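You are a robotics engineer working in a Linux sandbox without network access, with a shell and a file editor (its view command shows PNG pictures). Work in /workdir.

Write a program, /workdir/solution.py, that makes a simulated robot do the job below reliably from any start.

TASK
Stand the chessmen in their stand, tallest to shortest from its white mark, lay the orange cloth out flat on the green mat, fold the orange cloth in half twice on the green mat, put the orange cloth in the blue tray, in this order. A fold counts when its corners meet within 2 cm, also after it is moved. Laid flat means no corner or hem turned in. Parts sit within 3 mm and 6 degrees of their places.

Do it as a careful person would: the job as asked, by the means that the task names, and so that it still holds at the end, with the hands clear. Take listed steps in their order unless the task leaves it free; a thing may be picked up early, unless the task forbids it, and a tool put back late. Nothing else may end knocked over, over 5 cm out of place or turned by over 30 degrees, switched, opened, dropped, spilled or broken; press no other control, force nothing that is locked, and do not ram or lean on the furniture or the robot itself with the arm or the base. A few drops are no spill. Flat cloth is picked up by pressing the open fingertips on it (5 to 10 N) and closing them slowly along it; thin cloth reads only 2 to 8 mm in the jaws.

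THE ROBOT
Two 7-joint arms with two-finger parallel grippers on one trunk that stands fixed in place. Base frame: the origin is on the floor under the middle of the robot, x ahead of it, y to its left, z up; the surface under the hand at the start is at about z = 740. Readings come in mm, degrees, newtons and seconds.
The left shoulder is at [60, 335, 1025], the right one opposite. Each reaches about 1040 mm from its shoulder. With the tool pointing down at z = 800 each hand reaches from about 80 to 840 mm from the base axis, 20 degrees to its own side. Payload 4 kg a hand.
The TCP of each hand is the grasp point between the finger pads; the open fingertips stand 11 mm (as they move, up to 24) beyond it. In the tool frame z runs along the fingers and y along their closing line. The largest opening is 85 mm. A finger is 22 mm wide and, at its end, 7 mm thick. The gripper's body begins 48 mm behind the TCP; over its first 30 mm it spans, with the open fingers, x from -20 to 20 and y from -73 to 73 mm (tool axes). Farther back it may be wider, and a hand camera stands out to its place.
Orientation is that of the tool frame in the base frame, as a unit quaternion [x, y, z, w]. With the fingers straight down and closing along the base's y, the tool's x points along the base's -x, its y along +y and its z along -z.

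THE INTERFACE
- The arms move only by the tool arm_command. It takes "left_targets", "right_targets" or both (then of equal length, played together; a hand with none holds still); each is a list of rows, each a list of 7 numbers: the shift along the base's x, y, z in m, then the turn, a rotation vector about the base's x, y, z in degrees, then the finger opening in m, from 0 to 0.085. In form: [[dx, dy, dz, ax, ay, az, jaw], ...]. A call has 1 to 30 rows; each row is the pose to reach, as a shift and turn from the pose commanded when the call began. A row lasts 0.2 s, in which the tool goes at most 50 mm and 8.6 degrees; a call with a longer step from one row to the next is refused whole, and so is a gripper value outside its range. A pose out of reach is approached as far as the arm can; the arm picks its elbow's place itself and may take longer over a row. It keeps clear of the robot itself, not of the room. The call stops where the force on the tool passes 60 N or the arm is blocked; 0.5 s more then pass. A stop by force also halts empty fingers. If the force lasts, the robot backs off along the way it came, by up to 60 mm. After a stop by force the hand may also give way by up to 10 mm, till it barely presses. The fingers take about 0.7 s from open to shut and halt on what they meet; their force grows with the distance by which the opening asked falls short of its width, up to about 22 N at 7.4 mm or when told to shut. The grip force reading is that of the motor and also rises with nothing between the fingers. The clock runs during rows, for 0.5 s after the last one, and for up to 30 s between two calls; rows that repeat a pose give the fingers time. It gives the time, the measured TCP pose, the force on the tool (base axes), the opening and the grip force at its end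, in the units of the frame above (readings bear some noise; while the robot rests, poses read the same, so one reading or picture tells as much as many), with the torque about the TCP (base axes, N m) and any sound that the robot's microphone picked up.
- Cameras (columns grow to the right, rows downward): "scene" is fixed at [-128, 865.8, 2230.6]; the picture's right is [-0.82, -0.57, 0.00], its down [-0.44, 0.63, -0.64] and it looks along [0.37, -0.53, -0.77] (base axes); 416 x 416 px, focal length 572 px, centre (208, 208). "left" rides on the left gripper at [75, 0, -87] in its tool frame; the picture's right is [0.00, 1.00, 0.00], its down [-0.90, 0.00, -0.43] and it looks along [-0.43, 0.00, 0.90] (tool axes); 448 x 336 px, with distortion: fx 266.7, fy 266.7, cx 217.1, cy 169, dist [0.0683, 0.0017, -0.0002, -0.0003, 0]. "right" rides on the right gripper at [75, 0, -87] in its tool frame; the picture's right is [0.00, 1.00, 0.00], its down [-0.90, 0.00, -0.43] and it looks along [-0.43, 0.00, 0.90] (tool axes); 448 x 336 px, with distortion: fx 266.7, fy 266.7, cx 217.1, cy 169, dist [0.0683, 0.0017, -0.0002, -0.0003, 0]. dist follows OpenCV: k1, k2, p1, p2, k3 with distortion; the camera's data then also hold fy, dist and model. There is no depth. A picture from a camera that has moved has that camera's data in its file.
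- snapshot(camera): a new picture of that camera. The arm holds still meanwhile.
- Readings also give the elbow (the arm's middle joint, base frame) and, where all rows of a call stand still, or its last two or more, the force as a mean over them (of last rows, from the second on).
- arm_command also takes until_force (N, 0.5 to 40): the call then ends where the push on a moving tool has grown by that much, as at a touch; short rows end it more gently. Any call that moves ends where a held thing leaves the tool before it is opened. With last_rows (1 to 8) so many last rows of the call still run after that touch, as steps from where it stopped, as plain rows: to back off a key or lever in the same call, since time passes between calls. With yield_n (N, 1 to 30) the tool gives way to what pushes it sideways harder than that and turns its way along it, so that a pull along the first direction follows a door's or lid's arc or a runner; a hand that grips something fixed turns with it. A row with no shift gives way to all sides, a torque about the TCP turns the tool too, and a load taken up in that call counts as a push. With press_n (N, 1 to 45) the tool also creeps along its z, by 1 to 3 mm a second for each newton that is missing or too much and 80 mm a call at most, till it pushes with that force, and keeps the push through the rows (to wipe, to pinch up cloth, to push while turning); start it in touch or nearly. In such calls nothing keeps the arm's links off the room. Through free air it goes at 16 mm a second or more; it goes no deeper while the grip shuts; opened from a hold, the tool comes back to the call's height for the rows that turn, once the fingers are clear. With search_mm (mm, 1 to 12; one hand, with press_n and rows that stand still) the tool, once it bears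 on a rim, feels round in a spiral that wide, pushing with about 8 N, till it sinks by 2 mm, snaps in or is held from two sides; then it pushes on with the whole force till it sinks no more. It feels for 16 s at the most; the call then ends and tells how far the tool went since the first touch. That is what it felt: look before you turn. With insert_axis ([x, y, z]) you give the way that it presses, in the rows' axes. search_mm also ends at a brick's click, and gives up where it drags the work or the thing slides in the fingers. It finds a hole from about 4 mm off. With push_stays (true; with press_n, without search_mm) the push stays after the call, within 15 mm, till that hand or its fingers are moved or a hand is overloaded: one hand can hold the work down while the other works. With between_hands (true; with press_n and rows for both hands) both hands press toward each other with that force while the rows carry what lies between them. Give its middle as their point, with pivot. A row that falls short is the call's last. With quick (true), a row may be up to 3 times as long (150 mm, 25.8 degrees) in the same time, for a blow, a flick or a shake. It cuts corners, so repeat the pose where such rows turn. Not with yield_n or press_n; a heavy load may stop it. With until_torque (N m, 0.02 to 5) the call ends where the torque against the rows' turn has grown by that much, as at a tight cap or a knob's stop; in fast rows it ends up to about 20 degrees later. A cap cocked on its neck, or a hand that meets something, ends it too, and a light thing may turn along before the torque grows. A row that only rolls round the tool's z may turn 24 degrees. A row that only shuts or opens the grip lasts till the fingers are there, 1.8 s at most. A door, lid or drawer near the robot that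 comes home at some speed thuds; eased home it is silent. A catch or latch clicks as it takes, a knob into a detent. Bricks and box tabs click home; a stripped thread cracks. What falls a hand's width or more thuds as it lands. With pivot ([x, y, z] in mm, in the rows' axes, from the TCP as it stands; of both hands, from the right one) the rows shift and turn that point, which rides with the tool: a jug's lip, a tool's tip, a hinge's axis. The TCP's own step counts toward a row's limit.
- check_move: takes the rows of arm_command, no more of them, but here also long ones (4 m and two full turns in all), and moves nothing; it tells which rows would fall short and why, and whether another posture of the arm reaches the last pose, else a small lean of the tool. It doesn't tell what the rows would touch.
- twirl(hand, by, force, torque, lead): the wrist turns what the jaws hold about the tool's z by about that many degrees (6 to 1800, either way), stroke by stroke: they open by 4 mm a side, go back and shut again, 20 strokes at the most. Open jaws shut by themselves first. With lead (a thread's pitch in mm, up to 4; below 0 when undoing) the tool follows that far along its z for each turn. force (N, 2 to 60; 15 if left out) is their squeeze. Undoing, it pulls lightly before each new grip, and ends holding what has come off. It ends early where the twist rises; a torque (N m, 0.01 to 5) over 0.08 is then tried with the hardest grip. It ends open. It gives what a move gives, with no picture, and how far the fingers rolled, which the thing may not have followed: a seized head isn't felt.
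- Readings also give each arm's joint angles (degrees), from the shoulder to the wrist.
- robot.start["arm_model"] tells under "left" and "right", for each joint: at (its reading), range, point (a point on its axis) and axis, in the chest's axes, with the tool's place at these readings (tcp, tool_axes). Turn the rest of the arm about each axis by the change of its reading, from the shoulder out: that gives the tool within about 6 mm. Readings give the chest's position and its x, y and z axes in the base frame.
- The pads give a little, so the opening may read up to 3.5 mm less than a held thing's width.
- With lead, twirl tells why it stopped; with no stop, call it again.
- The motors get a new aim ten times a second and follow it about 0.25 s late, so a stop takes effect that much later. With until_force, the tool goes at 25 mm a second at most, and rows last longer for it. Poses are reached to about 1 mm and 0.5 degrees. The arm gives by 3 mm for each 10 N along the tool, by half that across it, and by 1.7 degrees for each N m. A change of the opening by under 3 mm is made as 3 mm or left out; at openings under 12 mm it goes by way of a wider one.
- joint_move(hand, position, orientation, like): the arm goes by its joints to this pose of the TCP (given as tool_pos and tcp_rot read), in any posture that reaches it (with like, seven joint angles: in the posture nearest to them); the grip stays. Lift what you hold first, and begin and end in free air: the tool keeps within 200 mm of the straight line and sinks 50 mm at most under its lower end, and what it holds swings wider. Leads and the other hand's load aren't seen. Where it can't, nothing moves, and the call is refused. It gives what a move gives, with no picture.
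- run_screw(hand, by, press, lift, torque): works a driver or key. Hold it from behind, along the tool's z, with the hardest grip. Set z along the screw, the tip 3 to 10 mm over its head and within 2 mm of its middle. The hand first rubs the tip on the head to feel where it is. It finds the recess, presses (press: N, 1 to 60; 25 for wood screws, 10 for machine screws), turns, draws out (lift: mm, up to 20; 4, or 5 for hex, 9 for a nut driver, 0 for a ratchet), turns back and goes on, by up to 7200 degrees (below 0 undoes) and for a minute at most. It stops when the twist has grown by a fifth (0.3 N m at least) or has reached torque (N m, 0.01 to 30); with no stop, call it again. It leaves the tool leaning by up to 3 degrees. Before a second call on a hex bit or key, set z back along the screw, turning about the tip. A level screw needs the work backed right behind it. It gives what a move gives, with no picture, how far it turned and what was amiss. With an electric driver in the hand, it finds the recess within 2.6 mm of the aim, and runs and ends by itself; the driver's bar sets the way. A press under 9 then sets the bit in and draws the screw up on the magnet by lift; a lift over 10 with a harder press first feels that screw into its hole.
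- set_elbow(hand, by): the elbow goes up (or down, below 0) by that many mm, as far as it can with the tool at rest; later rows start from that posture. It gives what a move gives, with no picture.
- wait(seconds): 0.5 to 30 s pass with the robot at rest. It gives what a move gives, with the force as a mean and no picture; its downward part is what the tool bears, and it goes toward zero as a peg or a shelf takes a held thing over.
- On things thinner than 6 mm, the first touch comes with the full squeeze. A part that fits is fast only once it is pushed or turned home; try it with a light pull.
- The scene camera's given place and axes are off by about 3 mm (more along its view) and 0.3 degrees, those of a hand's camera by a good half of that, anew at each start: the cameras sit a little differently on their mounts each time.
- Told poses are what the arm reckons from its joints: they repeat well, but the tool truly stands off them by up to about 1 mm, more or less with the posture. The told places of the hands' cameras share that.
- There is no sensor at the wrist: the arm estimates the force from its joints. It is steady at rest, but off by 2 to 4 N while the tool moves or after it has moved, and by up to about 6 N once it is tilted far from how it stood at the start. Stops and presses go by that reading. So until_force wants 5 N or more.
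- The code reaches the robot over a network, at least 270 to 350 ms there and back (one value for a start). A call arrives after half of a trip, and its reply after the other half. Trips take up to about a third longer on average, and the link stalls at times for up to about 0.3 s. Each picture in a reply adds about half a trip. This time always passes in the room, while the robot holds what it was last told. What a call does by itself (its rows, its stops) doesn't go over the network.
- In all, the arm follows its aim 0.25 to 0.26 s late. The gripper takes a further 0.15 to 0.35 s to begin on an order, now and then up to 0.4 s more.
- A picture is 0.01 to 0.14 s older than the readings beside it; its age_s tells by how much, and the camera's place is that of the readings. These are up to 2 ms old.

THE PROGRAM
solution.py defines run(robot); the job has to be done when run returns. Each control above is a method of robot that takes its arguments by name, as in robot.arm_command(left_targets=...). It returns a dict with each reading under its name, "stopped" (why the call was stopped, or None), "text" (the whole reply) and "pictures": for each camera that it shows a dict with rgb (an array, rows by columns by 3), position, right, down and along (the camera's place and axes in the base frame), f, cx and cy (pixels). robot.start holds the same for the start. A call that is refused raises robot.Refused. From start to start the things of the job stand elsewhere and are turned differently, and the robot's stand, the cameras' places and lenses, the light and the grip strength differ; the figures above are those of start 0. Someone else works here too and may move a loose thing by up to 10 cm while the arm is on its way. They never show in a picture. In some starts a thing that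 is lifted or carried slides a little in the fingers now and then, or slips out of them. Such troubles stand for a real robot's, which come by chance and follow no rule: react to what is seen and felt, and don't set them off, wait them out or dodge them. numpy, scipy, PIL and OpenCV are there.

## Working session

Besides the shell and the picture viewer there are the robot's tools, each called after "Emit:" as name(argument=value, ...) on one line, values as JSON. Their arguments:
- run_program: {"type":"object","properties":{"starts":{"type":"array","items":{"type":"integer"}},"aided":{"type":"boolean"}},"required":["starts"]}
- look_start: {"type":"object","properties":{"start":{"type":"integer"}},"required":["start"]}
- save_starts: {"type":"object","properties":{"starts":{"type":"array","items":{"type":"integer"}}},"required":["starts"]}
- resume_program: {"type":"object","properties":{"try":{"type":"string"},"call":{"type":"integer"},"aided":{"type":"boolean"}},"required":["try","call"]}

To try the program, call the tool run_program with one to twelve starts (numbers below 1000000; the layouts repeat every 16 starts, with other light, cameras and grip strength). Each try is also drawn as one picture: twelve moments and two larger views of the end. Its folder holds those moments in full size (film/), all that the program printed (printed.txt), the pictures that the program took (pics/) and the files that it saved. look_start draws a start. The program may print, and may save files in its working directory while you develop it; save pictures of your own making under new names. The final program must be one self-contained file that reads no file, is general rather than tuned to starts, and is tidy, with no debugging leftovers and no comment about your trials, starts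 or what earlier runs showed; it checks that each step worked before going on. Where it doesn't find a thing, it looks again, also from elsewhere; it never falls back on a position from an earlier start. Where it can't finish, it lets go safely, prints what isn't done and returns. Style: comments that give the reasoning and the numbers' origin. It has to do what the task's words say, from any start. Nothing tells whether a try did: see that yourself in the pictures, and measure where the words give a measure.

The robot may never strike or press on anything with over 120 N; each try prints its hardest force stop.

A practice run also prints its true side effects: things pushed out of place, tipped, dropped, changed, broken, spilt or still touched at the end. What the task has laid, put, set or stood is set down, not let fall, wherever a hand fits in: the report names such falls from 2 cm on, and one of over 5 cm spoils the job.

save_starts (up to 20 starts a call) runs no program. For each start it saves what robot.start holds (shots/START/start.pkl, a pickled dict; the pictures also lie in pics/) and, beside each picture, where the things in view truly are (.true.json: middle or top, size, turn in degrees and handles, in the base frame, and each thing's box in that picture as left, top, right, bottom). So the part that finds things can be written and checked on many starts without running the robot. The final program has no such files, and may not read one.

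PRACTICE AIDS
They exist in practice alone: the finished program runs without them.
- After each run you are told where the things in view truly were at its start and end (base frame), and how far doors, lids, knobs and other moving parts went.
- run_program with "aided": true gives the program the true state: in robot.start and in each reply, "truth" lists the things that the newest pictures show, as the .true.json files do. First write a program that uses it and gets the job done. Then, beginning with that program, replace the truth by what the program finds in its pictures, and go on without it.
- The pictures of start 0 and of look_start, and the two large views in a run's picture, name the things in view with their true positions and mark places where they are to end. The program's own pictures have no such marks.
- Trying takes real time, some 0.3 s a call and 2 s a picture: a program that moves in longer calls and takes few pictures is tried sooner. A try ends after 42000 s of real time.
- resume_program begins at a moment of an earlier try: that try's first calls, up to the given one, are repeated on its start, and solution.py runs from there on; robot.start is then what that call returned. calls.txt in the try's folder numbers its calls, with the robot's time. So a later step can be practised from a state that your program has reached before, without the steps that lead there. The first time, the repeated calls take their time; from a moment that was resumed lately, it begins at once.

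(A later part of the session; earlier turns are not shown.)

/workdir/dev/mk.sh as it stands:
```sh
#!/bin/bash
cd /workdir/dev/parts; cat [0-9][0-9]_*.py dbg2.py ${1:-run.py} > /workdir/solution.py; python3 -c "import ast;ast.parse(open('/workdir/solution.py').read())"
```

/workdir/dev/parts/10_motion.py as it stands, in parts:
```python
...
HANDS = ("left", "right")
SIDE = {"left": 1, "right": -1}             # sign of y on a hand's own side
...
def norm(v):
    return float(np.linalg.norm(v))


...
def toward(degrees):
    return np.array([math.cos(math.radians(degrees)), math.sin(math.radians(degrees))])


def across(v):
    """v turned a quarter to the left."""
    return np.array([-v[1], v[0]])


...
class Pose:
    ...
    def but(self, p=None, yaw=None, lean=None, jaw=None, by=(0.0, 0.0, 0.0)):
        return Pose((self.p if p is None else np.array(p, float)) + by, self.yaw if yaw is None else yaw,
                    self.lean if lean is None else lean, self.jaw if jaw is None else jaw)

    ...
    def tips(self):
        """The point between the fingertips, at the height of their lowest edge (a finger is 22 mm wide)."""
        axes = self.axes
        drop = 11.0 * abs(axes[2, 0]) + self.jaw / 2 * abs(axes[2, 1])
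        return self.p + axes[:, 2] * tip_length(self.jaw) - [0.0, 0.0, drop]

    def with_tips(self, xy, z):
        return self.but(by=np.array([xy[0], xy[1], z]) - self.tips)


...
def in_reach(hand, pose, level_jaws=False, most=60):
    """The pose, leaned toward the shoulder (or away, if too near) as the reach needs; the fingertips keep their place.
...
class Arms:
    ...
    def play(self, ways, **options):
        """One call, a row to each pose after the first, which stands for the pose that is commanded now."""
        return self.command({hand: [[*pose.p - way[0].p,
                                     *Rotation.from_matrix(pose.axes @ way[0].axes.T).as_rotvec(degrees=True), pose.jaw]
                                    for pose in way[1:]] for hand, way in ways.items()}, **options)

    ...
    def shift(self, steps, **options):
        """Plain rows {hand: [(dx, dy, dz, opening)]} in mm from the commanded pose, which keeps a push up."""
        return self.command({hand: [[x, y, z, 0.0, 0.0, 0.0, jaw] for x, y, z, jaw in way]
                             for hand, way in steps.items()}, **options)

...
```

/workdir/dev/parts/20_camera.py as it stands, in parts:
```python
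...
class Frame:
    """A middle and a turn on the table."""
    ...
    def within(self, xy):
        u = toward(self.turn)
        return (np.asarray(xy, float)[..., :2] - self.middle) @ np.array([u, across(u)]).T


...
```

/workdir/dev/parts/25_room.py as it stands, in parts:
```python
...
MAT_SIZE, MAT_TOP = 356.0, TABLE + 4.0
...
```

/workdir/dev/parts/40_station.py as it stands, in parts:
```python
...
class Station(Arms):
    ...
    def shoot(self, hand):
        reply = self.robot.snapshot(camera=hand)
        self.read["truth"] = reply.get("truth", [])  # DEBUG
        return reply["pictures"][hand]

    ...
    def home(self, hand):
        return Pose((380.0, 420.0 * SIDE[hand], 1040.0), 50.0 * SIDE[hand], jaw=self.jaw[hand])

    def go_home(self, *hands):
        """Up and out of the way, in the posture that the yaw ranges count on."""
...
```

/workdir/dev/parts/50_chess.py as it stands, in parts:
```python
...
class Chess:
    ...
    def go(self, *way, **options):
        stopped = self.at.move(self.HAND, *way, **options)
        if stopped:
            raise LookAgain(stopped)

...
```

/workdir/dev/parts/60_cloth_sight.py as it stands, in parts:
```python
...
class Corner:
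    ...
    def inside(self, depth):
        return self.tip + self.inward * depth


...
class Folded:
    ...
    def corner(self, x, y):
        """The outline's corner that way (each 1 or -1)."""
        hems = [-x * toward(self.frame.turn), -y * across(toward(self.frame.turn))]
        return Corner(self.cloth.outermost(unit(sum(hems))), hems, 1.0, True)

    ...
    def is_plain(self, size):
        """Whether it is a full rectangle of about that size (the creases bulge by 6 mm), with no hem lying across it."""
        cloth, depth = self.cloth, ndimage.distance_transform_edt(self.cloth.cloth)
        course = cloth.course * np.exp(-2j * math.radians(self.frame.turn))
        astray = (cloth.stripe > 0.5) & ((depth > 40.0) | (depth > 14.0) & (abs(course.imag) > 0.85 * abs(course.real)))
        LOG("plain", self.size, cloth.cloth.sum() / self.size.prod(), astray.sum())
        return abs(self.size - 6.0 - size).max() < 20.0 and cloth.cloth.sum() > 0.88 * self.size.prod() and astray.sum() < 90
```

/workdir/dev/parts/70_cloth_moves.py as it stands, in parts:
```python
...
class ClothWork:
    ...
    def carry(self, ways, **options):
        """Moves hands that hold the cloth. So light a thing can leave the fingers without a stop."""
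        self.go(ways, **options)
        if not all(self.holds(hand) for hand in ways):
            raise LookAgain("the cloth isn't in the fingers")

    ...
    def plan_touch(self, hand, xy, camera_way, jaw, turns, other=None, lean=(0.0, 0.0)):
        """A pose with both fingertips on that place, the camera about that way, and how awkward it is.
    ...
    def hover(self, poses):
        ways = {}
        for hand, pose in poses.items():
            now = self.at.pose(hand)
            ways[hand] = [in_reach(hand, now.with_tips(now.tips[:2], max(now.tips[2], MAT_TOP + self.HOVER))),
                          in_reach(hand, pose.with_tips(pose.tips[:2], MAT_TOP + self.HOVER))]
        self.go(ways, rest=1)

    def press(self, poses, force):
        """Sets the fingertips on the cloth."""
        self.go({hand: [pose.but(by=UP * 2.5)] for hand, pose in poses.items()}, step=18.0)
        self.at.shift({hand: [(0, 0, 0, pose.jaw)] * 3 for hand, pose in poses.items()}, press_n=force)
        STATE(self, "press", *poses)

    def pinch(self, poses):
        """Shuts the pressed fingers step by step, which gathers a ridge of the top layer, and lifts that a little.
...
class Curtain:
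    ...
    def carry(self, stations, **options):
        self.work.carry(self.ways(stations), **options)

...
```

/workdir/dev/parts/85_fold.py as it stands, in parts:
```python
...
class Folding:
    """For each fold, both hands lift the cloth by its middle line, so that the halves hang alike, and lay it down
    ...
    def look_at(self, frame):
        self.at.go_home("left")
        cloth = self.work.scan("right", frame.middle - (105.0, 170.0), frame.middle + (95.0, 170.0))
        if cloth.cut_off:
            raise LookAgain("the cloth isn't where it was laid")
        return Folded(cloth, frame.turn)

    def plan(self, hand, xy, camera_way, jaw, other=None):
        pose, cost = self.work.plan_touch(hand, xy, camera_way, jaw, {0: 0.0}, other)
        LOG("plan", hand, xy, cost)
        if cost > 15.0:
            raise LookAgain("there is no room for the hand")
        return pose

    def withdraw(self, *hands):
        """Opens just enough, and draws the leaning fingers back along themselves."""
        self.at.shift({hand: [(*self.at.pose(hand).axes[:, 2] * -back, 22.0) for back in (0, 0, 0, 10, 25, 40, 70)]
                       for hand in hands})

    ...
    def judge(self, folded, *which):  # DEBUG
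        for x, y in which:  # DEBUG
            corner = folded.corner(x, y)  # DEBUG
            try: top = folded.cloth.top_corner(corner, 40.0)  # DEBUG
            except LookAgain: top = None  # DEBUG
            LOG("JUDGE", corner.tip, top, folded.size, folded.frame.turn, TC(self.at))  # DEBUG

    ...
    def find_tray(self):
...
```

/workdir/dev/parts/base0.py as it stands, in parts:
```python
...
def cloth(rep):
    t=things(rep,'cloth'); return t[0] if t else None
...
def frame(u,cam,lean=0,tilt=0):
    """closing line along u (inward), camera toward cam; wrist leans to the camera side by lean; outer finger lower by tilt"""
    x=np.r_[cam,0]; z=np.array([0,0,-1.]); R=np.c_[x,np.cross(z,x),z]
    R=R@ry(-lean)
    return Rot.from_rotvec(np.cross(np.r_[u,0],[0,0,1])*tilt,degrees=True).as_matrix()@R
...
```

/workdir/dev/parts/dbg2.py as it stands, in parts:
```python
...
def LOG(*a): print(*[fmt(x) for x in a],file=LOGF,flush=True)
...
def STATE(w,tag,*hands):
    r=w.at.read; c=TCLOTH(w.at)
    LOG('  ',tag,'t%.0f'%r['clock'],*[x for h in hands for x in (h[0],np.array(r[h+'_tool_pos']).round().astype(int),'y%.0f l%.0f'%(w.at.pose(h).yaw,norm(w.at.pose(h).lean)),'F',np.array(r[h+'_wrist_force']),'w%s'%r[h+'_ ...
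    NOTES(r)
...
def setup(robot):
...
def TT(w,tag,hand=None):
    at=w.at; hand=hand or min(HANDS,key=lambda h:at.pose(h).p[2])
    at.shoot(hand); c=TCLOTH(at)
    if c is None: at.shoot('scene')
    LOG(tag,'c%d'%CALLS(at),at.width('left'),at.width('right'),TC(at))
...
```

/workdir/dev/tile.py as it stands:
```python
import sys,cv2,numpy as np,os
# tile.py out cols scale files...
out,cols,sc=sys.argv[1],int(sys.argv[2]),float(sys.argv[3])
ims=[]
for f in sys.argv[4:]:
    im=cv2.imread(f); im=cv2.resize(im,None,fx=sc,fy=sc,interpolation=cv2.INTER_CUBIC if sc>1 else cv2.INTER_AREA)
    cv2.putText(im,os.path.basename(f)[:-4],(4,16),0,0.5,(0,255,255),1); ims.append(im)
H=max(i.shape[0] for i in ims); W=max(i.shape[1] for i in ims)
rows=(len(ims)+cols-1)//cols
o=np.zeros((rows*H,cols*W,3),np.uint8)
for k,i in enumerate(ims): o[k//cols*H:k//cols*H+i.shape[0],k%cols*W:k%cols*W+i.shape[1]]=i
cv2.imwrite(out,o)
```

```bash
cd /workdir && cat dev/parts/e9.py dev/parts/e9lib.py | head -340
```

```text
def lay_along(w,hands,way,drop,ends,yaws,leans):
    """ends: where the fingertips end. drop: hanging length."""
    ways={h:[in_reach(h,Pose((0,0,0),yaws[h],leans[h],0.0).with_tips(ends[h]-way*back,MAT_TOP+z)) for back,z in
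             ((drop+85,drop+10),(drop+10,drop-10),(drop-40,drop-40),(45,45),(20,14),(0,7))] for h in hands}
    up={h:[in_reach(h,w.at.pose(h).with_tips(w.at.pose(h).tips[:2],MAT_TOP+drop+20))] for h in hands}
    w.carry(up,step=25.0,rest=1); TT(w,'UP')
    w.carry({h:ways[h][:1] for h in hands},step=20.0,rest=3)
    w.carry({h:ways[h][1:] for h in hands},step=20.0,rest=1)
    w.at.shift({h:[(0,0,0,30.0)]*3+[(*way*-5,z,30.0) for z in (10,30,60,90)] for h in hands}); TT(w,'LET GO')
def fold1(w,flat,off=0.0):
    at=w.at; t=flat.tips
    way=unit(t[0]+t[3]-t[1]-t[2]); side=across(way)
    holds={'left':(t[0]+t[1])/2-side*22-way*off/2,'right':(t[2]+t[3])/2+side*22-way*off/2}
    poses={h:w.plan_touch(h,holds[h],side*SIDE[h],50.0,{0:0.0},at.home(OTHER[h]))[0] for h in HANDS}
    w.hover(poses); w.pinch(poses)
    span=norm(holds['left']-holds['right'])
    ends={h:at.mat.out((15.0,SIDE[h]*span/2-7)) for h in HANDS}
    lay_along(w,HANDS,toward(0),130.0,ends,{h:90.0*round(poses[h].yaw/90) for h in HANDS},{h:(0,0) for h in HANDS})
    return Frame(at.mat.out((-40.0,-7.0)),0.0)
def scoop(w,poses,inward,tilt,jaw0,gain=0.5,force=10.0):
    """outer finger on the mat"""
    at=w.at
    w.press(poses,force)
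    jaws=[*np.arange(jaw0-3.0,11.0,-3.0),*[0.0]*6]
    s=math.sin(math.radians(tilt))
    def rise(j): return tip_length(j)-tip_length(jaw0)+s*(jaw0-j)/2
    at.shift({h:[(*inward*(jaw0-j)*gain,rise(j),j) for j in jaws] for h in poses})
    STATE(w,'pinch',*poses)
    at.shift({h:[(*inward*0.3*z,z,0.0) for z in (2.0,2.0,2.0,3.0,3.0,8.0,16.0,28.0)] for h in poses})
    STATE(w,'lifted',*poses)
def fold2(w,half,gather=39.0,tilt=3.2,jaw0=46.0,unfolds=37.0):
    at=w.at; u=toward(half.frame.turn); way=across(u)
    stack=half.corner(-1,1).tip
    holds={'left':half.corner(-1,-1).tip+u*14,'right':half.corner(1,-1).tip-u*14}
    goals={'left':stack+u*14,'right':half.corner(1,1).tip-u*14}
    poses={}
    for h,cam,lean in zip(HANDS,(-u,u),(0.0,10.0)):
        poses[h],cost=w.plan_touch(h,holds[h]+way*(gather-jaw0/2),cam,jaw0,{0:0.0},poses.get('left') or at.home('right'),cam*lean-way*tilt)
        LOG(h,holds[h],cost,poses[h].lean)
    at.go_home(*HANDS)
    w.go({h:[in_reach(h,p.but(by=(0.0,150.0*SIDE[h],170.0)))] for h,p in poses.items()})
    w.hover(poses); scoop(w,poses,way,tilt,jaw0); TT(w,'PINCHED2','left'); at.shoot('right')
    ways={}
    for h,pose in poses.items():
        start,end=at.pose(h).tips[:2],goals[h]-way*unfolds
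        top=norm(goals[h]-holds[h])/2-gather
        ways[h]=[in_reach(h,pose.but(jaw=0.0,lean=(pose.lean[0],8.0*SIDE[h])).with_tips(start+(end-start)*part,MAT_TOP+5+z)) for part,z in ((0.3,top),(0.6,top),(0.93,25.0),(1.0,6.0))]
    w.carry(ways,step=25.0,rest=1); TT(w,'OVER2')
    w.let_go(way); TT(w,'LET GO2')
    w.go({h:[in_reach(h,at.pose(h).but(by=(0.0,120.0*SIDE[h],80.0)))] for h in HANDS})
    return Frame(half.frame.out((0,74)),half.frame.turn)
def fold2m(w,f,half,push=18.0,lean=25.0,edge_in=4.0,crease_in=6.0,jaw=50.0):
    at=w.at; u=toward(half.frame.turn); v=across(u)
    def holds(half):
        c=lambda x,y:half.corner(x,y).tip
        rel=half.frame.within(half.cloth.points); mid=rel[(abs(rel[:,1])<36)&(abs(rel[:,1])>22)]
        y=[half.frame.within((c(x,1)+c(x,-1))/2)[1] for x in (-1,1)]
        return half.frame.out((np.percentile(mid[:,0],0.3),y[0])),half.frame.out((np.percentile(mid[:,0],99.7),y[1]))
    hem,crease=holds(half)
    at.go_home('right')
    pose,cost=w.plan_touch('left',hem+u*16,-u,jaw,{0:0.0})
    w.hover({'left':pose}); w.press({'left':pose},4.0)
    at.shift({'left':[(*u*push*min(k/4,1),0,jaw) for k in range(1,7)]},press_n=4.0); TT(w,'SLID','left')
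    w.rise('left'); TT(w,'RISEN','left')
    close=ClothMap([at.look('left')],hem-(50,100),hem+(70,100)); MAP(w,close,'close')
    rel=half.frame.within(close.points)-half.frame.within(hem); mid=rel[(abs(rel[:,1])<36)&(abs(rel[:,1])>22)]
    moved=np.percentile(mid[:,0],0.3); LOG('lower moved',moved); hem=hem+u*moved
    poses={}
    for h,xy,cam,l in zip(HANDS,(hem+u*(edge_in+11*math.cos(math.radians(lean))),crease-u*crease_in),(-u,u),(lean,0.0)):
        poses[h],cost=w.plan_touch(h,xy,cam,jaw,{0:0.0},poses.get('left') or at.home('right'),cam*l)
        LOG(h,xy,cost,poses[h].lean)
    w.hover({'left':poses['left']})
    w.go({'right':[in_reach('right',poses['right'].but(by=(0.0,-150.0,170.0)))]})
    w.hover(poses); w.pinch(poses); TT(w,'PINCHED2','left'); at.shoot('right')
    ends={h:poses[h].tips[:2]-v*(half.frame.within(poses[h].tips[:2])[1]+40) for h in HANDS}
    lay_along(w,HANDS,-v,130.0,ends,{h:poses[h].yaw for h in HANDS},{h:poses[h].lean for h in HANDS})
    w.go({h:[in_reach(h,at.pose(h).but(by=(0.0,120.0*SIDE[h],80.0)))] for h in HANDS})
    return Frame(half.frame.middle,half.frame.turn)
def tilted(pose,inward,jaw,step,inner):
    """inner: xy of the inner pad's edge"""
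    tilt=min(math.degrees(math.asin(step/(jaw+7.0))),6.0)
    side=pose.lean-inward*(pose.lean@inward)
    p=pose.but(lean=side-inward*tilt,jaw=jaw)
    ax=p.axes; y=ax[:,1]*np.sign(ax[:2,1]@inward)
    edge=p.p+ax[:,2]*tip_length(jaw)+y*jaw/2-[0,0,11*abs(ax[2,0])]
    return p.but(by=np.array(inner)-edge)
def sweep(w,poses,inward,inners,steps,jaw0=44.0,force=10.0,stages=((40,36,32,28),(24,20,16,12))):
    at=w.at
    start={h:tilted(poses[h],inward,jaw0,steps[h],(*inners[h],MAT_TOP+3.5)) for h in poses}
    w.hover(start)
    w.go({h:[p.but(by=UP*12)] for h,p in start.items()},step=18.0,rest=2)
    w.go({h:[p.but(by=UP*1.0)] for h,p in start.items()},step=18.0,rest=1)
    at.shift({h:[(0,0,0,jaw0)]*4 for h in poses},press_n=force)
    def rep(tag):
        for h in poses:
            p=at.pose(h); j=at.width(h); ax=p.axes; y=ax[:,1]*np.sign(ax[:2,1]@inward); t=p.p+ax[:,2]*tip_length(j)-[0,0,11*abs(ax[2,0])+MAT_TOP]
            LOG(tag,h,'w',j,'lean',p.lean,'inner',t+y*j/2,'outer',t-y*j/2,'F',at.force(h),'T',at.read[h+'_wrist_torque']); at.shoot(h)
    rep('PRESSED')
    now=jaw0
    for jaws in stages:
        ways={}
        for h in poses:
            way=[tilted(poses[h],inward,now,steps[h],(0,0,0))]
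            for j in jaws:
                way+=[way[-1].but(jaw=j),tilted(poses[h],inward,j,steps[h],(0,0,0))]
            ways[h]=way
        LOG(at.play(ways,press_n=force)); now=jaws[-1]; rep('STAGE')
    at.shift({h:[(0,0,0,0.0)]*3 for h in poses},press_n=force); rep('SHUT')
    at.shift({h:[(*inward*0.6*z,z,0.0) for z in (3.0,3.0,8.0,16.0,28.0)] for h in poses})
    STATE(w,'lifted',*poses)
def fold2s(w,half,gather=38.0,unfolds=37.0):
    at=w.at; u=toward(half.frame.turn); way=across(u)
    stack=half.corner(-1,1).tip
    holds={'left':half.corner(-1,-1).tip+u*14,'right':half.corner(1,-1).tip-u*14}
    goals={'left':stack+u*14,'right':half.corner(1,1).tip-u*14}
    poses={}
    for h,cam,lean in zip(HANDS,(-u,u),(0.0,10.0)):
        poses[h],cost=w.plan_touch(h,holds[h]+way*(gather-22),cam,44.0,{0:0.0},poses.get('left') or at.home('right'),cam*lean)
        LOG(h,holds[h],cost,poses[h].lean)
    at.go_home(*HANDS)
    w.go({h:[in_reach(h,p.but(by=(0.0,150.0*SIDE[h],170.0)))] for h,p in poses.items()})
    sweep(w,poses,way,{h:holds[h]+way*gather for h in HANDS},{'left':1.8,'right':1.5}); TT(w,'PINCHED2','left'); at.shoot('right')
    ways={}
    for h,pose in poses.items():
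        start,end=at.pose(h).tips[:2],goals[h]-way*unfolds
        top=norm(goals[h]-holds[h])/2-gather
        ways[h]=[in_reach(h,pose.but(jaw=0.0,lean=(pose.lean[0],8.0*SIDE[h])).with_tips(start+(end-start)*part,MAT_TOP+5+z)) for part,z in ((0.3,top),(0.6,top),(0.93,25.0),(1.0,6.0))]
    w.carry(ways,step=25.0,rest=1); TT(w,'OVER2')
    w.let_go(way); TT(w,'LET GO2')
    w.go({h:[in_reach(h,at.pose(h).but(by=(0.0,120.0*SIDE[h],80.0)))] for h in HANDS})
    return Frame(half.frame.out((0,74)),half.frame.turn)
def zoom(w,hand,centre,tag,half=(40,70)):
    pic=w.at.look(hand); g=Grid(np.array(centre)-half,np.array(centre)+half,0.25)
    rgb,=pic.sample(g.at(MAT_TOP+1.5),pic.rgb)
    a=np.clip(255*(rgb/200.)**0.7,0,255).astype(np.uint8)[::-1,::-1].copy()
    for k in range(-40,41,10): cv2.line(a,(0,int((half[0]-k)*4)),(12 if k else 30,int((half[0]-k)*4)),(255,255,255),1)
    cv2.putText(a,tag,(40,16),0,0.5,(255,255,0),1)
    NMAP[0]+=1; cv2.imwrite('map_%03d_z.jpg'%NMAP[0],a[...,::-1]); return pic
def retreat(w,crease,u,v,by=24.0):
    at=w.at
    R,cost=w.plan_touch('right',crease-u*36.0,v,50.0,{0:0.0},at.home('left'))
    w.hover({'right':R}); w.press({'right':R},8.0)
    rows=[]
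    for k,j in enumerate(np.arange(46,49-by,-4)): rows+=[(*u*2*k,0,j),(*u*2*(k+1),0,j)]
    at.shift({'right':rows},press_n=8.0); STATE(w,'held','right')
    now=at.pose('right')
    at.shift({'right':[(0,0,5,j)]*2+[(0,0,5,50.0)]*2+[(0,0,30,50.0),(0,0,60,50.0)]}); STATE(w,'off','right')
def lay2(w,way,ends,poses,tip=45.0):
    at=w.at
    def pose(h,back,z,l): return in_reach(h,poses[h].but(lean=poses[h].lean+way*l,jaw=0.0).with_tips(ends[h]-way*back,MAT_TOP+z))
    w.carry({h:[in_reach(h,at.pose(h).with_tips(at.pose(h).tips[:2],MAT_TOP+150))] for h in HANDS},step=25.0,rest=1); TT(w,'UP','right')
    w.carry({h:[pose(h,200,138,0)] for h in HANDS},step=20.0,rest=3)
    w.carry({h:[pose(h,*a) for a in ((150,120,5),(100,90,20),(60,52,35),(30,26,tip),(0,12,tip))] for h in HANDS},step=20.0,rest=1); TT(w,'DOWN','right')
    ax={h:-at.pose(h).axes[:,2] for h in HANDS}
    at.shift({h:[(0,0,0,20.0)]*3+[(*ax[h]*d,20.0) for d in (10,25,40,70)] for h in HANDS}); TT(w,'LET GO','right')
def foldx(w,half,overlap=6.5,jaw=44.0,pull=22.0):
    at=w.at; u=toward(half.frame.turn); v=across(u)
    c=lambda x,y:half.corner(x,y).tip
    hem,crease=(c(-1,1)+c(-1,-1))/2,(c(1,1)+c(1,-1))/2
    R,cost=w.plan_touch('right',crease-u*14,u,50.0,{0:0.0})
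    w.hover({'right':R}); w.press({'right':R},7.0)
    at.shift({'right':[(0,0,0,j) for j in (40.0,28.0,14.0,0.0,0.0,0.0)]},press_n=7.0); STATE(w,'shut','right')
    at.shift({'right':[(0,0,z,0.0) for z in (3.0,3.0,6.0,8.0)]}); TT(w,'PINCHED C','right')
    R=at.pose('right'); w.carry({'right':[R.but(lean=u*15).with_tips(R.tips[:2]+u*pull,MAT_TOP+10)]},step=5.0,rest=1); TT(w,'BACK','right')
    L,cost=w.plan_touch('left',hem+u*(overlap-11),-u,jaw,{0:0.0})
    w.hover({'left':L}); w.go({'left':[L.but(by=(-15,0,30))]},rest=1); pic=zoom(w,'left',hem,'retreated')
    close=ClothMap([pic],hem-(50,100),hem+(70,100))
    rel=half.frame.within(close.points)-half.frame.within(hem); mid=rel[(abs(rel[:,1])<jaw/2+8)&(abs(rel[:,1])>jaw/2-6)]
    moved=np.percentile(mid[:,0],0.3); LOG('lower moved',moved); hem=hem+u*(moved-3.0)
    L,cost=w.plan_touch('left',hem+u*(overlap-11),-u,jaw,{0:0.0})
    w.go({'left':[L.but(by=UP*20)]},rest=1); w.press({'left':L},7.0); TT(w,'PRESSED','left')
    at.shift({'left':[(0,0,0,j) for j in (36.0,26.0,14.0,0.0,0.0,0.0)]},press_n=7.0); STATE(w,'shut','left')
    at.shift({'left':[(0,0,z,0.0) for z in (3.0,3.0,6.0,6.0)]}); TT(w,'PINCHED H','left')
    now=at.pose('left'); L=now.but(lean=-u*18).with_tips(now.tips[:2],MAT_TOP+5); w.go({'left':[L]})
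    w.carry({'right':[R.with_tips(R.tips[:2]-u*3,MAT_TOP+10)]},step=5.0,rest=1); TT(w,'FORTH','left')
    poses={'left':L,'right':R}
    ends={h:poses[h].tips[:2]-v*(half.frame.within(poses[h].tips[:2])[1]+20) for h in HANDS}
    lay2(w,-v,ends,poses)
    w.go({h:[in_reach(h,at.pose(h).but(lean=poses[h].lean,by=(0.0,120.0*SIDE[h],120.0)))] for h in HANDS})
    return Frame(half.frame.out((0,30)),half.frame.turn)
def pack2(w,f,packet,gather=40.0,tip=30.0):
    at=w.at; tray=w.tray; C=packet.corner(1,-1); d=C.inward
    pose,cost=w.plan_touch('right',C.tip+d*(gather-25),-across(d),50.0,{0:0.0}); LOG('C',C.tip,cost,pose.yaw)
    sweep(w,{'right':pose},d,{'right':C.tip+d*gather},{'right':3.5},jaw0=50.0,stages=((46,42,38,34,30),(26,22,18,14))); TT(w,'PINCHED3','right')
    now=at.pose('right'); h0=heading(-d); h1=tray.turn-135.0
    end=tray.middle+toward(h1)*(104-gather); mid=end-toward(h1)*250
    def st(xy,z,h,l): return w.carrying('right',xy,z,pose.yaw+h-h0,toward(h)*l)
    w.carry({'right':[st(now.tips[:2]-d*20,60,h0,tip),st(mid-toward(h1)*30+toward(h1+90)*-30,70,h0-20,tip),st(mid,70,h1+20,tip),st(mid+toward(h1)*80,60,h1,tip)]},step=20.0); TT(w,'OVER3','right')
    w.carry({'right':[st(end-toward(h1)*b,z,h1,tip) for b,z in ((80,50),(30,34),(0,14))]},step=15.0,rest=1); TT(w,'DOWN3','right')
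    ax=-at.pose('right').axes[:,2]
    at.shift({'right':[(0,0,0,24.0)]*3+[(*ax*d,24.0) for d in (10,25,40,70)]}); TT(w,'LET GO3','right')
    p=f.look_at(tray); LOG('IN TRAY',tray.within(p.cloth.points).min(axis=0),tray.within(p.cloth.points).max(axis=0))
def run(robot):
    at,w=setup(robot); f=Folding(w)
    half=f.look_at(Frame(at.mat.out((-40.0,-7.0)),0.0))
    f.look_at(foldx(w,half))
def lay_along(w,hands,way,drop,ends,yaws,leans):
    """ends: where the fingertips end. drop: hanging length."""
    ways={h:[in_reach(h,Pose((0,0,0),yaws[h],leans[h],0.0).with_tips(ends[h]-way*back,MAT_TOP+z)) for back,z in
             ((drop+85,drop+10),(drop+10,drop-10),(drop-40,drop-40),(45,45),(20,14),(0,7))] for h in hands}
    up={h:[in_reach(h,w.at.pose(h).with_tips(w.at.pose(h).tips[:2],MAT_TOP+drop+20))] for h in hands}
    w.carry(up,step=25.0,rest=1); TT(w,'UP')
    w.carry({h:ways[h][:1] for h in hands},step=20.0,rest=3)
    w.carry({h:ways[h][1:] for h in hands},step=20.0,rest=1)
    w.at.shift({h:[(0,0,0,30.0)]*3+[(*way*-5,z,30.0) for z in (10,30,60,90)] for h in hands}); TT(w,'LET GO')
def fold1(w,flat,off=0.0):
    at=w.at; t=flat.tips
    way=unit(t[0]+t[3]-t[1]-t[2]); side=across(way)
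    holds={'left':(t[0]+t[1])/2-side*22-way*off/2,'right':(t[2]+t[3])/2+side*22-way*off/2}
    poses={h:w.plan_touch(h,holds[h],side*SIDE[h],50.0,{0:0.0},at.home(OTHER[h]))[0] for h in HANDS}
    w.hover(poses); w.pinch(poses)
    span=norm(holds['left']-holds['right'])
    ends={h:at.mat.out((15.0,SIDE[h]*span/2-7)) for h in HANDS}
    lay_along(w,HANDS,toward(0),130.0,ends,{h:90.0*round(poses[h].yaw/90) for h in HANDS},{h:(0,0) for h in HANDS})
    return Frame(at.mat.out((-40.0,-7.0)),0.0)
def scoop(w,poses,inward,tilt,jaw0,gain=0.5,force=10.0):
    """outer finger on the mat"""
    at=w.at
    w.press(poses,force)
    jaws=[*np.arange(jaw0-3.0,11.0,-3.0),*[0.0]*6]
    s=math.sin(math.radians(tilt))
    def rise(j): return tip_length(j)-tip_length(jaw0)+s*(jaw0-j)/2
    at.shift({h:[(*inward*(jaw0-j)*gain,rise(j),j) for j in jaws] for h in poses})
    STATE(w,'pinch',*poses)
    at.shift({h:[(*inward*0.3*z,z,0.0) for z in (2.0,2.0,2.0,3.0,3.0,8.0,16.0,28.0)] for h in poses})
    STATE(w,'lifted',*poses)
def fold2(w,half,gather=39.0,tilt=3.2,jaw0=46.0,unfolds=37.0):
    at=w.at; u=toward(half.frame.turn); way=across(u)
    stack=half.corner(-1,1).tip
    holds={'left':half.corner(-1,-1).tip+u*14,'right':half.corner(1,-1).tip-u*14}
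    goals={'left':stack+u*14,'right':half.corner(1,1).tip-u*14}
    poses={}
    for h,cam,lean in zip(HANDS,(-u,u),(0.0,10.0)):
        poses[h],cost=w.plan_touch(h,holds[h]+way*(gather-jaw0/2),cam,jaw0,{0:0.0},poses.get('left') or at.home('right'),cam*lean-way*tilt)
        LOG(h,holds[h],cost,poses[h].lean)
    at.go_home(*HANDS)
    w.go({h:[in_reach(h,p.but(by=(0.0,150.0*SIDE[h],170.0)))] for h,p in poses.items()})
    w.hover(poses); scoop(w,poses,way,tilt,jaw0); TT(w,'PINCHED2','left'); at.shoot('right')
    ways={}
    for h,pose in poses.items():
        start,end=at.pose(h).tips[:2],goals[h]-way*unfolds
        top=norm(goals[h]-holds[h])/2-gather
        ways[h]=[in_reach(h,pose.but(jaw=0.0,lean=(pose.lean[0],8.0*SIDE[h])).with_tips(start+(end-start)*part,MAT_TOP+5+z)) for part,z in ((0.3,top),(0.6,top),(0.93,25.0),(1.0,6.0))]
    w.carry(ways,step=25.0,rest=1); TT(w,'OVER2')
    w.let_go(way); TT(w,'LET GO2')
    w.go({h:[in_reach(h,at.pose(h).but(by=(0.0,120.0*SIDE[h],80.0)))] for h in HANDS})
    return Frame(half.frame.out((0,74)),half.frame.turn)
def fold2m(w,f,half,push=18.0,lean=25.0,edge_in=4.0,crease_in=6.0,jaw=50.0):
    at=w.at; u=toward(half.frame.turn); v=across(u)
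    def holds(half):
        c=lambda x,y:half.corner(x,y).tip
        rel=half.frame.within(half.cloth.points); mid=rel[(abs(rel[:,1])<36)&(abs(rel[:,1])>22)]
        y=[half.frame.within((c(x,1)+c(x,-1))/2)[1] for x in (-1,1)]
        return half.frame.out((np.percentile(mid[:,0],0.3),y[0])),half.frame.out((np.percentile(mid[:,0],99.7),y[1]))
    hem,crease=holds(half)
    at.go_home('right')
    pose,cost=w.plan_touch('left',hem+u*16,-u,jaw,{0:0.0})
    w.hover({'left':pose}); w.press({'left':pose},4.0)
    at.shift({'left':[(*u*push*min(k/4,1),0,jaw) for k in range(1,7)]},press_n=4.0); TT(w,'SLID','left')
    w.rise('left'); TT(w,'RISEN','left')
    close=ClothMap([at.look('left')],hem-(50,100),hem+(70,100)); MAP(w,close,'close')
    rel=half.frame.within(close.points)-half.frame.within(hem); mid=rel[(abs(rel[:,1])<36)&(abs(rel[:,1])>22)]
    moved=np.percentile(mid[:,0],0.3); LOG('lower moved',moved); hem=hem+u*moved
    poses={}
    for h,xy,cam,l in zip(HANDS,(hem+u*(edge_in+11*math.cos(math.radians(lean))),crease-u*crease_in),(-u,u),(lean,0.0)):
        poses[h],cost=w.plan_touch(h,xy,cam,jaw,{0:0.0},poses.get('left') or at.home('right'),cam*l)
        LOG(h,xy,cost,poses[h].lean)
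    w.hover({'left':poses['left']})
    w.go({'right':[in_reach('right',poses['right'].but(by=(0.0,-150.0,170.0)))]})
    w.hover(poses); w.pinch(poses); TT(w,'PINCHED2','left'); at.shoot('right')
    ends={h:poses[h].tips[:2]-v*(half.frame.within(poses[h].tips[:2])[1]+40) for h in HANDS}
    lay_along(w,HANDS,-v,130.0,ends,{h:poses[h].yaw for h in HANDS},{h:poses[h].lean for h in HANDS})
    w.go({h:[in_reach(h,at.pose(h).but(by=(0.0,120.0*SIDE[h],80.0)))] for h in HANDS})
    return Frame(half.frame.middle,half.frame.turn)
def tilted(pose,inward,jaw,step,inner):
    """inner: xy of the inner pad's edge"""
    tilt=min(math.degrees(math.asin(step/(jaw+7.0))),6.0)
    side=pose.lean-inward*(pose.lean@inward)
    p=pose.but(lean=side-inward*tilt,jaw=jaw)
    ax=p.axes; y=ax[:,1]*np.sign(ax[:2,1]@inward)
    edge=p.p+ax[:,2]*tip_length(jaw)+y*jaw/2-[0,0,11*abs(ax[2,0])]
    return p.but(by=np.array(inner)-edge)
def sweep(w,poses,inward,inners,steps,jaw0=44.0,force=10.0,stages=((40,36,32,28),(24,20,16,12))):
    at=w.at
    start={h:tilted(poses[h],inward,jaw0,steps[h],(*inners[h],MAT_TOP+3.5)) for h in poses}
    w.hover(start)
    w.go({h:[p.but(by=UP*12)] for h,p in start.items()},step=18.0,rest=2)
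    w.go({h:[p.but(by=UP*1.0)] for h,p in start.items()},step=18.0,rest=1)
    at.shift({h:[(0,0,0,jaw0)]*4 for h in poses},press_n=force)
    def rep(tag):
        for h in poses:
            p=at.pose(h); j=at.width(h); ax=p.axes; y=ax[:,1]*np.sign(ax[:2,1]@inward); t=p.p+ax[:,2]*tip_length(j)-[0,0,11*abs(ax[2,0])+MAT_TOP]
            LOG(tag,h,'w',j,'lean',p.lean,'inner',t+y*j/2,'outer',t-y*j/2,'F',at.force(h),'T',at.read[h+'_wrist_torque']); at.shoot(h)
    rep('PRESSED')
    now=jaw0
    for jaws in stages:
        ways={}
        for h in poses:
            way=[tilted(poses[h],inward,now,steps[h],(0,0,0))]
            for j in jaws:
                way+=[way[-1].but(jaw=j),tilted(poses[h],inward,j,steps[h],(0,0,0))]
            ways[h]=way
        LOG(at.play(ways,press_n=force)); now=jaws[-1]; rep('STAGE')
    at.shift({h:[(0,0,0,0.0)]*3 for h in poses},press_n=force); rep('SHUT')
    at.shift({h:[(*inward*0.6*z,z,0.0) for z in (3.0,3.0,8.0,16.0,28.0)] for h in poses})
    STATE(w,'lifted',*poses)
def fold2s(w,half,gather=38.0,unfolds=37.0):
    at=w.at; u=toward(half.frame.turn); way=across(u)
    stack=half.corner(-1,1).tip
    holds={'left':half.corner(-1,-1).tip+u*14,'right':half.corner(1,-1).tip-u*14}
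    goals={'left':stack+u*14,'right':half.corner(1,1).tip-u*14}
    poses={}
    for h,cam,lean in zip(HANDS,(-u,u),(0.0,10.0)):
        poses[h],cost=w.plan_touch(h,holds[h]+way*(gather-22),cam,44.0,{0:0.0},poses.get('left') or at.home('right'),cam*lean)
        LOG(h,holds[h],cost,poses[h].lean)
    at.go_home(*HANDS)
    w.go({h:[in_reach(h,p.but(by=(0.0,150.0*SIDE[h],170.0)))] for h,p in poses.items()})
    sweep(w,poses,way,{h:holds[h]+way*gather for h in HANDS},{'left':1.8,'right':1.5}); TT(w,'PINCHED2','left'); at.shoot('right')
    ways={}
    for h,pose in poses.items():
        start,end=at.pose(h).tips[:2],goals[h]-way*unfolds
        top=norm(goals[h]-holds[h])/2-gather
        ways[h]=[in_reach(h,pose.but(jaw=0.0,lean=(pose.lean[0],8.0*SIDE[h])).with_tips(start+(end-start)*part,MAT_TOP+5+z)) for part,z in ((0.3,top),(0.6,top),(0.93,25.0),(1.0,6.0))]
    w.carry(ways,step=25.0,rest=1); TT(w,'OVER2')
    w.let_go(way); TT(w,'LET GO2')
    w.go({h:[in_reach(h,at.pose(h).but(by=(0.0,120.0*SIDE[h],80.0)))] for h in HANDS})
    return Frame(half.frame.out((0,74)),half.frame.turn)
```

```bash
cd /workdir && cat dev/parts/40_station.py dev/parts/25_room.py dev/lg.sh dev/sm.py dev/last.sh; ls runs | tail -20
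```

```text
# ---- The robot at its table

class LookAgain(Exception):
    """Things aren't as they were last seen."""


class Station(Arms):
    """The arms with their cameras, and what stays put around them: the mat and the leaflet."""
    POSTURE = [-30.0, 28.0, -55.0, 95.0, 25.0, 72.0, 115.0]        # elbow outward and up; both arms read alike
    VIEWS = {"left": ((370, 300, 15), (580, 300, 15), (520, 150, 90), (520, 380, 90)),         # x, y, yaw
             "right": ((620, -300, -10), (560, -40, 0), (370, -60, 0), (370, -280, -10))}

    def __init__(self, robot):
        super().__init__(robot)
        self.gains, self.mat, self.leaflet = {}, None, None

    def shoot(self, hand):
        reply = self.robot.snapshot(camera=hand)
        self.read["truth"] = reply.get("truth", [])  # DEBUG
        return reply["pictures"][hand]

    def look(self, hand):
        return Picture(self.shoot(hand), self.width(hand), self.gains[hand])

    def survey(self, hand, turn=0, views=None):
        """Wide views from over the hand's side of the table; each further turn takes them from other places."""
        shift = toward(100.0 * turn) * min(turn, 2) * 25.0
        shots = []
        for x, y, yaw in views or self.VIEWS[hand]:
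            xy = np.array([x, y]) + shift
            pose = Pose((*xy, 1060.0), np.clip(yaw, *yaw_range(hand, xy)), jaw=self.jaw[hand])
            self.move(hand, in_reach(hand, pose))
            shots.append(self.shoot(hand))
        if hand not in self.gains:
            self.gains[hand] = white_balance(shots)
        return [Picture(shot, self.width(hand), self.gains[hand]) for shot in shots]

    def get_bearings(self):
        self.go_home(*HANDS)
        for turn in range(3):
            pictures = self.survey("right", turn)
            self.go_home("right")
            pictures += self.survey("left", turn)
            self.mat, self.leaflet = find_flat(pictures, green, MAT_TOP, MAT_SIZE), find_leaflet(pictures)
            LOG("mat", self.mat and (self.mat.middle, self.mat.turn), "leaflet", self.leaflet and (self.leaflet.middle, self.leaflet.turn))
            if self.mat is not None:
                return
        raise GiveUp("the green mat isn't in view")

    def past_mat(self, xy):
        """How far beyond the mat's edge that is; below 0 on the mat."""
        return np.abs(self.mat.within(xy)).max(axis=-1) - MAT_SIZE / 2

    def ground(self, xy):
        return np.where(self.past_mat(xy) < 0, MAT_TOP, TABLE)

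    def on_leaflet(self, xy):
        """Whether a place lies behind the leaflet's foot, where its printed chessmen would seem to be."""
        if self.leaflet is None:
            return False
        ahead, along = self.leaflet.within(xy)
        return ahead > -6.0 and abs(along) < LEAFLET_WIDTH / 2 + ahead

    def home(self, hand):
        return Pose((380.0, 420.0 * SIDE[hand], 1040.0), 50.0 * SIDE[hand], jaw=self.jaw[hand])

    def go_home(self, *hands):
        """Up and out of the way, in the posture that the yaw ranges count on."""
        for hand in hands:
            now, home = self.pose(hand), self.home(hand)
            if norm(now.p - home.p) < 5.0 and abs(now.yaw - home.yaw) < 5.0:
                continue
            if now.p[2] < 950:
                self.move(hand, in_reach(hand, now.but(p=(*now.p[:2], 960.0))))
            try:
                self.note(self.robot.joint_move(hand=hand, position=list(home.p), like=self.POSTURE,
                                                orientation=list(Rotation.from_matrix(home.axes).as_quat())))
            except self.robot.Refused as error:
                LOG("joint_move refused", error)
                self.move(hand, home)


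# ---- What else is on the table

MAT_SIZE, MAT_TOP = 356.0, TABLE + 4.0
LEAFLET_WIDTH, LEAFLET_HEIGHT, LEAFLET_SLOPE = 420.0, 265.0, 70.0


def paper(rgb):
    r, g, b = np.moveaxis(rgb, -1, 0)
    return ramp((r - b) / (r + 12), 0.025, 0.055) * ramp(b, 100, 120)       # cream: warmer than the table


def find_flat(pictures, colour, z, size):
    """The frame of a square thing of that colour and size, its first axis within 45 degrees of x; or None."""
    grid = Grid(*WORK_AREA, 6.0)
    rough, match = find_rectangle(grid.mean(pictures, colour, z), grid, (size, size), np.arange(-45.0, 45.0, 3.0))
    if match < 0.45:
        return None
    ways = np.repeat([toward(angle) for angle in (0, 90, 180, 270)], 20, axis=0)
    edges = ways * size / 2 + ways[:, ::-1] * np.tile(np.linspace(-0.42, 0.42, 20), 4)[:, None] * size
    sides = np.array([np.column_stack([edges + ways * gap, np.full(len(edges), z)]) for gap in (-3.0, 3.0)])
    shares = [colour(picture.soft) for picture in pictures]

    def contrast(values):
        read = [p.sample(Frame(values[:2], values[2]).out(sides), share, p.free) for p, share in zip(pictures, shares)]
        return sum(((share[0] - share[1]) * free.min(axis=0)).sum() for share, free in read)

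    found, _ = climb(contrast, (*rough.middle, rough.turn), (4.0, 4.0, 1.6))
    return Frame(found[:2], found[2])


def largest(mask):
    labels, count = ndimage.label(mask)
    return labels == 1 + np.argmax(np.bincount(labels.ravel(), minlength=2)[1:])


def find_leaflet(pictures):
    """The middle of the leaflet's foot, with the first axis pointing away from the robot; or None.
    The foot is a line as long as the leaflet is wide, with paper behind it and none in front."""
    grid = Grid(*WORK_AREA, 4.0)
    sheet, best = grid.mean(pictures, paper, TABLE), (None, 0.15)
    offsets = np.moveaxis(np.mgrid[-56:57, -56:57], 0, -1) * grid.step
    for turn in range(-30, 31, 2):
        ahead, along = np.moveaxis(Frame((0, 0), turn).within(offsets), -1, 0)
        behind, before = [(np.abs(ahead - middle) <= half) & (np.abs(along) < LEAFLET_WIDTH / 2)
                          for middle, half in ((10, 5), (-22, 25))]
        match = cv2.filter2D(sheet, -1, np.float32(behind / behind.sum() - before / before.sum()),
                             borderType=cv2.BORDER_CONSTANT)
        cell = np.unravel_index(np.argmax(match), match.shape)
        if match[cell] > best[1]:
            best = (Frame(grid.place(cell), turn), match[cell])
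    return best[0]


def leaflet_points(leaflet):
    if leaflet is None:
        return np.zeros((0, 3))
    rise, along = np.meshgrid(np.arange(0.0, LEAFLET_HEIGHT + 1, 13.0), np.linspace(-0.52, 0.52, 30) * LEAFLET_WIDTH)
    return leaflet.out(np.stack([rise / math.tan(math.radians(LEAFLET_SLOPE)), along, TABLE + rise], -1).reshape(-1, 3))


def clearance(pose, points):
    """The least gap between the hand and those points; below 0 where it would meet them."""
    if not len(points):
        return math.inf
    x, y, z = ((points - pose.p) @ pose.axes).T
    back, half = tip_length(pose.jaw) - z, pose.jaw / 2
    # Half widths of the fingers, their links, the gripper's body and the wrist, going back from the fingertips.
    steps = (0.0, 25.0, 45.0, 60.0, 100.0, 130.0)
    gripper = np.array([np.abs(x) - np.interp(back, steps, (11, 11, 20, 20, 38, 50)),
                        np.abs(y) - np.interp(back, steps, (half + 8, half + 14, half + 32, half + 45, 73, 50)), -back])
    camera = np.array([np.abs(x - 60.0) - 40.0, np.abs(y) - 35.0, np.abs(z + 100.0) - 30.0])
    return min(float((np.linalg.norm(np.maximum(box, 0.0), axis=0) + np.minimum(box.max(axis=0), 0.0)).min())
               for box in (gripper, camera))
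#!/bin/bash
# lg.sh [run glob] [pattern]: the newest run's log without the plain moves
d=${1:-$(ls -d /workdir/runs/* | tail -1)}
grep -v "^  go t" $d/log.txt | grep -E "${2:-.}" | cut -c1-${W:-250}
import sys,re
# sm.py rundirs : the folding's key lines, short
for d in sys.argv[1:]:
    L=open(d+'/log.txt').read().split('\n'); print('==',d)
    k=[i for i,l in enumerate(L) if l.startswith('FLAT')]
    for l in L[k[0] if k else 0:]:
        m=re.match(r'(UP|DOWN3|DOWN|LET GO3|LET GO|BACK|PINCHED H|PINCHED C|PINCHED3|STAGE3|OVER3) c(\d+) (\S+) (\S+) (.*)',l)
        if m:
            t=m.group(1); r=m.group(5); mx=re.search(r'top (\S+) max (\S+) pairs ([\d.]+)(.*)\]$',r)
            if t in('UP','DOWN','DOWN3') or not mx: continue
            print('  ',t,'w',m.group(3),m.group(4),'top',mx.group(1)[:3],'max',mx.group(2),'pairs',mx.group(3),mx.group(4) if float(mx.group(2))<60 else r[:r.index(' top')] if t in('LET GO','BACK') else '')
        elif re.match(r'(HEADING|lies on|REFUSED|BARED|IN TRAY|FOLD FAILED|FAILED|MISSED|FLAT|plain)',l) or (l.startswith('    >') and k): print('  ',l[:150])
#!/bin/bash
# the newest run's log and its right-hand pictures from the n-th on
cd /workdir; d=$(ls -d runs/* | tail -1)
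W=${W:-230} dev/lg.sh "" "${2:-^[A-Za-z]|swept}" | grep -v "^LAYERS"
python3 dev/tile.py dev/v.png ${C:-5} ${S:-0.62} $(ls $d/pics/*.png | tail -n +${1:-1}) $(ls $d/map_*.jpg | tail -1)
086_start64
086_start65
086_start66
086_start67
086_start68
086_start69
086_start70
086_start71
086_start73
086_start74
086_start77
086_start79
087_start58
088_start13
089_start13
090_start13
091_start13
092_start83
092_start90
092_start93
```

```bash
cd /workdir && cat > dev/parts/e11lib.py <<'EOF'
def scoop2(w,holds,gather,thick,jaw0=50.0,lift=(3.0,3.0,8.0,16.0,28.0),hover=True):
    at=w.at
    def stance(h,jaw):
        upright,edge,inward=holds[h]
        tilt=min(math.asin(thick/(jaw+7.0)),0.1)
        side=upright.lean-inward*(upright.lean@inward)
        pose=upright.but(lean=side-inward*math.degrees(tilt),jaw=jaw)
        return pose.with_tips(edge+inward*(gather-jaw/2),MAT_TOP+thick-jaw*math.sin(tilt))
    ways={h:[stance(h,jaw0)] for h in holds}
    for h,way in ways.items():
        for jaw in np.arange(jaw0-4,13.0,-4.0): way+=[way[-1].but(jaw=jaw),stance(h,jaw)]
    if hover: w.hover({h:way[0] for h,way in ways.items()})
    w.press({h:way[0] for h,way in ways.items()},10.0)
    LOG(at.play(ways,press_n=10.0))
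    at.shift({h:[(0,0,0,0.0)]*3 for h in holds},press_n=10.0); STATE(w,'shut',*holds)
    at.shift({h:[(*holds[h][2]*0.6*z,z,0.0) for z in lift] for h in holds}); STATE(w,'lifted',*holds)
def drape2(f,poses,ends,way,tips={'left':1.0,'right':1.0},descent=None,top=150.0):
    work=f.work; at=f.at
    lifted={h:at.pose(h) for h in HANDS}
    work.carry({h:[in_reach(h,p.with_tips(p.tips[:2],MAT_TOP+top))] for h,p in lifted.items()},step=25.0,rest=1); TT(work,'UP','right'); at.shoot('left')
    ways={h:[in_reach(h,p.but(lean=p.lean+way*lean*tips[h],jaw=0.0).with_tips(ends[h]-way*back,MAT_TOP+height)) for back,height,lean in descent or f.DESCENT] for h,p in poses.items()}
    work.carry({h:x[:1] for h,x in ways.items()},step=20.0,rest=3)
    work.carry({h:x[1:] for h,x in ways.items()},step=20.0,rest=1); TT(work,'DOWN','right'); at.shoot('left')
    f.withdraw(*HANDS); TT(work,'LET GO','right'); at.shoot('left')
def twiceB(f,half,gather=39.0,behind=8.0,back=25.0,tip=0.5):
    work,at=f.work,f.at; mat=at.mat; way=toward(half.frame.turn); side=across(way)
    hem,crease=((half.corner(x,1).tip+half.corner(x,-1).tip)/2 for x in (-1,1))
    at.go_home('right')
    hold=hem+side*behind
    left=f.plan('left',hold+way*15.0,-side,50.0)
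    scoop2(work,{'left':(left,hold,way)},gather,1.8,lift=(3.0,3.0,6.0,6.0)); TT(work,'PINCHED H','left')
    now=at.pose('left'); left=now.but(lean=-way*back).with_tips(now.tips[:2],MAT_TOP+6.0)
    work.carry({'left':[left]})
    right=f.plan('right',crease-way*f.CREASE_IN,way,work.PINCH_JAW)
    work.hover({'right':right}); work.pinch({'right':right}); TT(work,'PINCHED C','right')
    onward=np.clip(crease[1]+60.0,*half.frame.within(crease)[1]-half.frame.within(mat.middle)[1]+(20.0,55.0))
    poses={'left':left,'right':right}
    drape2(f,poses,{h:p.tips[:2]-side*onward for h,p in poses.items()},-side,{'left':tip,'right':1.0})
    work.go({h:[in_reach(h,at.pose(h).but(lean=p.lean,by=(0.0,120.0*SIDE[h],120.0)))] for h,p in poses.items()})
    packet=f.look_at(Frame(half.frame.out((0.0,65.0-onward)),half.frame.turn))
    f.judge(packet,(-1,1)); packet.is_plain(f.HALF)
    return packet
def pack2h(f,packet,gather=39.0,inset=20.0,lean=10.0):
    work,at=f.work,f.at; tray=f.find_tray(); LOG('tray',tray.middle,tray.turn)
    way=toward(packet.frame.turn); side=across(way)
    edges={'left':packet.corner(-1,-1).tip+way*inset,'right':packet.corner(1,-1).tip-way*inset}
    holds={}
    for h,out in zip(HANDS,(-way,way)):
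        rel=packet.frame.within(packet.cloth.points)-packet.frame.within(edges[h])
        edges[h]=edges[h]+side*(np.percentile(rel[abs(rel[:,0])<11,1],0.5)-2.0)
        pose,cost=work.plan_touch(h,edges[h]+side*15,out,50.0,{0:0.0},holds['left'][0] if holds else at.home('right'),out*lean)
        LOG(h,edges[h],cost,pose.lean,pose.yaw); holds[h]=(pose,edges[h],side)
    at.go_home(*HANDS)
    work.go({h:[in_reach(h,p[0].but(by=(0.0,150.0*SIDE[h],170.0)))] for h,p in holds.items()})
    scoop2(work,holds,gather,3.5); TT(work,'PINCHED3','right'); at.shoot('left')
    span=norm(at.pose('left').tips[:2]-at.pose('right').tips[:2]); turn=tray.turn-packet.frame.turn
    u=toward(tray.turn); v=across(u)
    poses={h:holds[h][0].but(yaw=holds[h][0].yaw+turn,lean=-SIDE[h]*u*lean) for h in HANDS}
    ends={h:tray.out((-SIDE[h]*span/2,52.0)) for h in HANDS}
    drape2(f,poses,ends,v,descent=((190,135,0),(150,118,5),(110,95,20),(70,60,35),(35,30,45),(0,14,45)),top=160.0)
    work.go({h:[in_reach(h,at.pose(h).but(lean=p.lean,by=(0.0,100.0 if h=='left' else 0.0,120.0)))] for h,p in poses.items()})
    p=f.look_at(tray); f.judge(p,(-1,-1)); inside=tray.within(p.cloth.points)
    LOG('IN TRAY',inside.min(axis=0),inside.max(axis=0),p.frame.turn-tray.turn); p.is_plain(f.HALF)
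EOF
cat > dev/parts/e11r.py <<'EOF'
def run(robot):
    at,w=setup(robot); f=Folding(w)
    half=f.look_at(Frame(at.mat.out((-40.0,-7.0)),0.0)); TT(w,'HALF','right')
    try:
        p=twiceB(f,half); pack2h(f,p)
    except LookAgain as why: print(why); LOG('FAILED',why)
EOF
cat > dev/e11.sh <<'EOF'
#!/bin/bash
cd /workdir; cat dev/parts/e11lib.py dev/parts/${1:-e11r.py} > dev/parts/e11.py; bash dev/mk.sh e11.py; python3 dev/undef.py
EOF
bash dev/e11.sh
```

```text
(no output)
```

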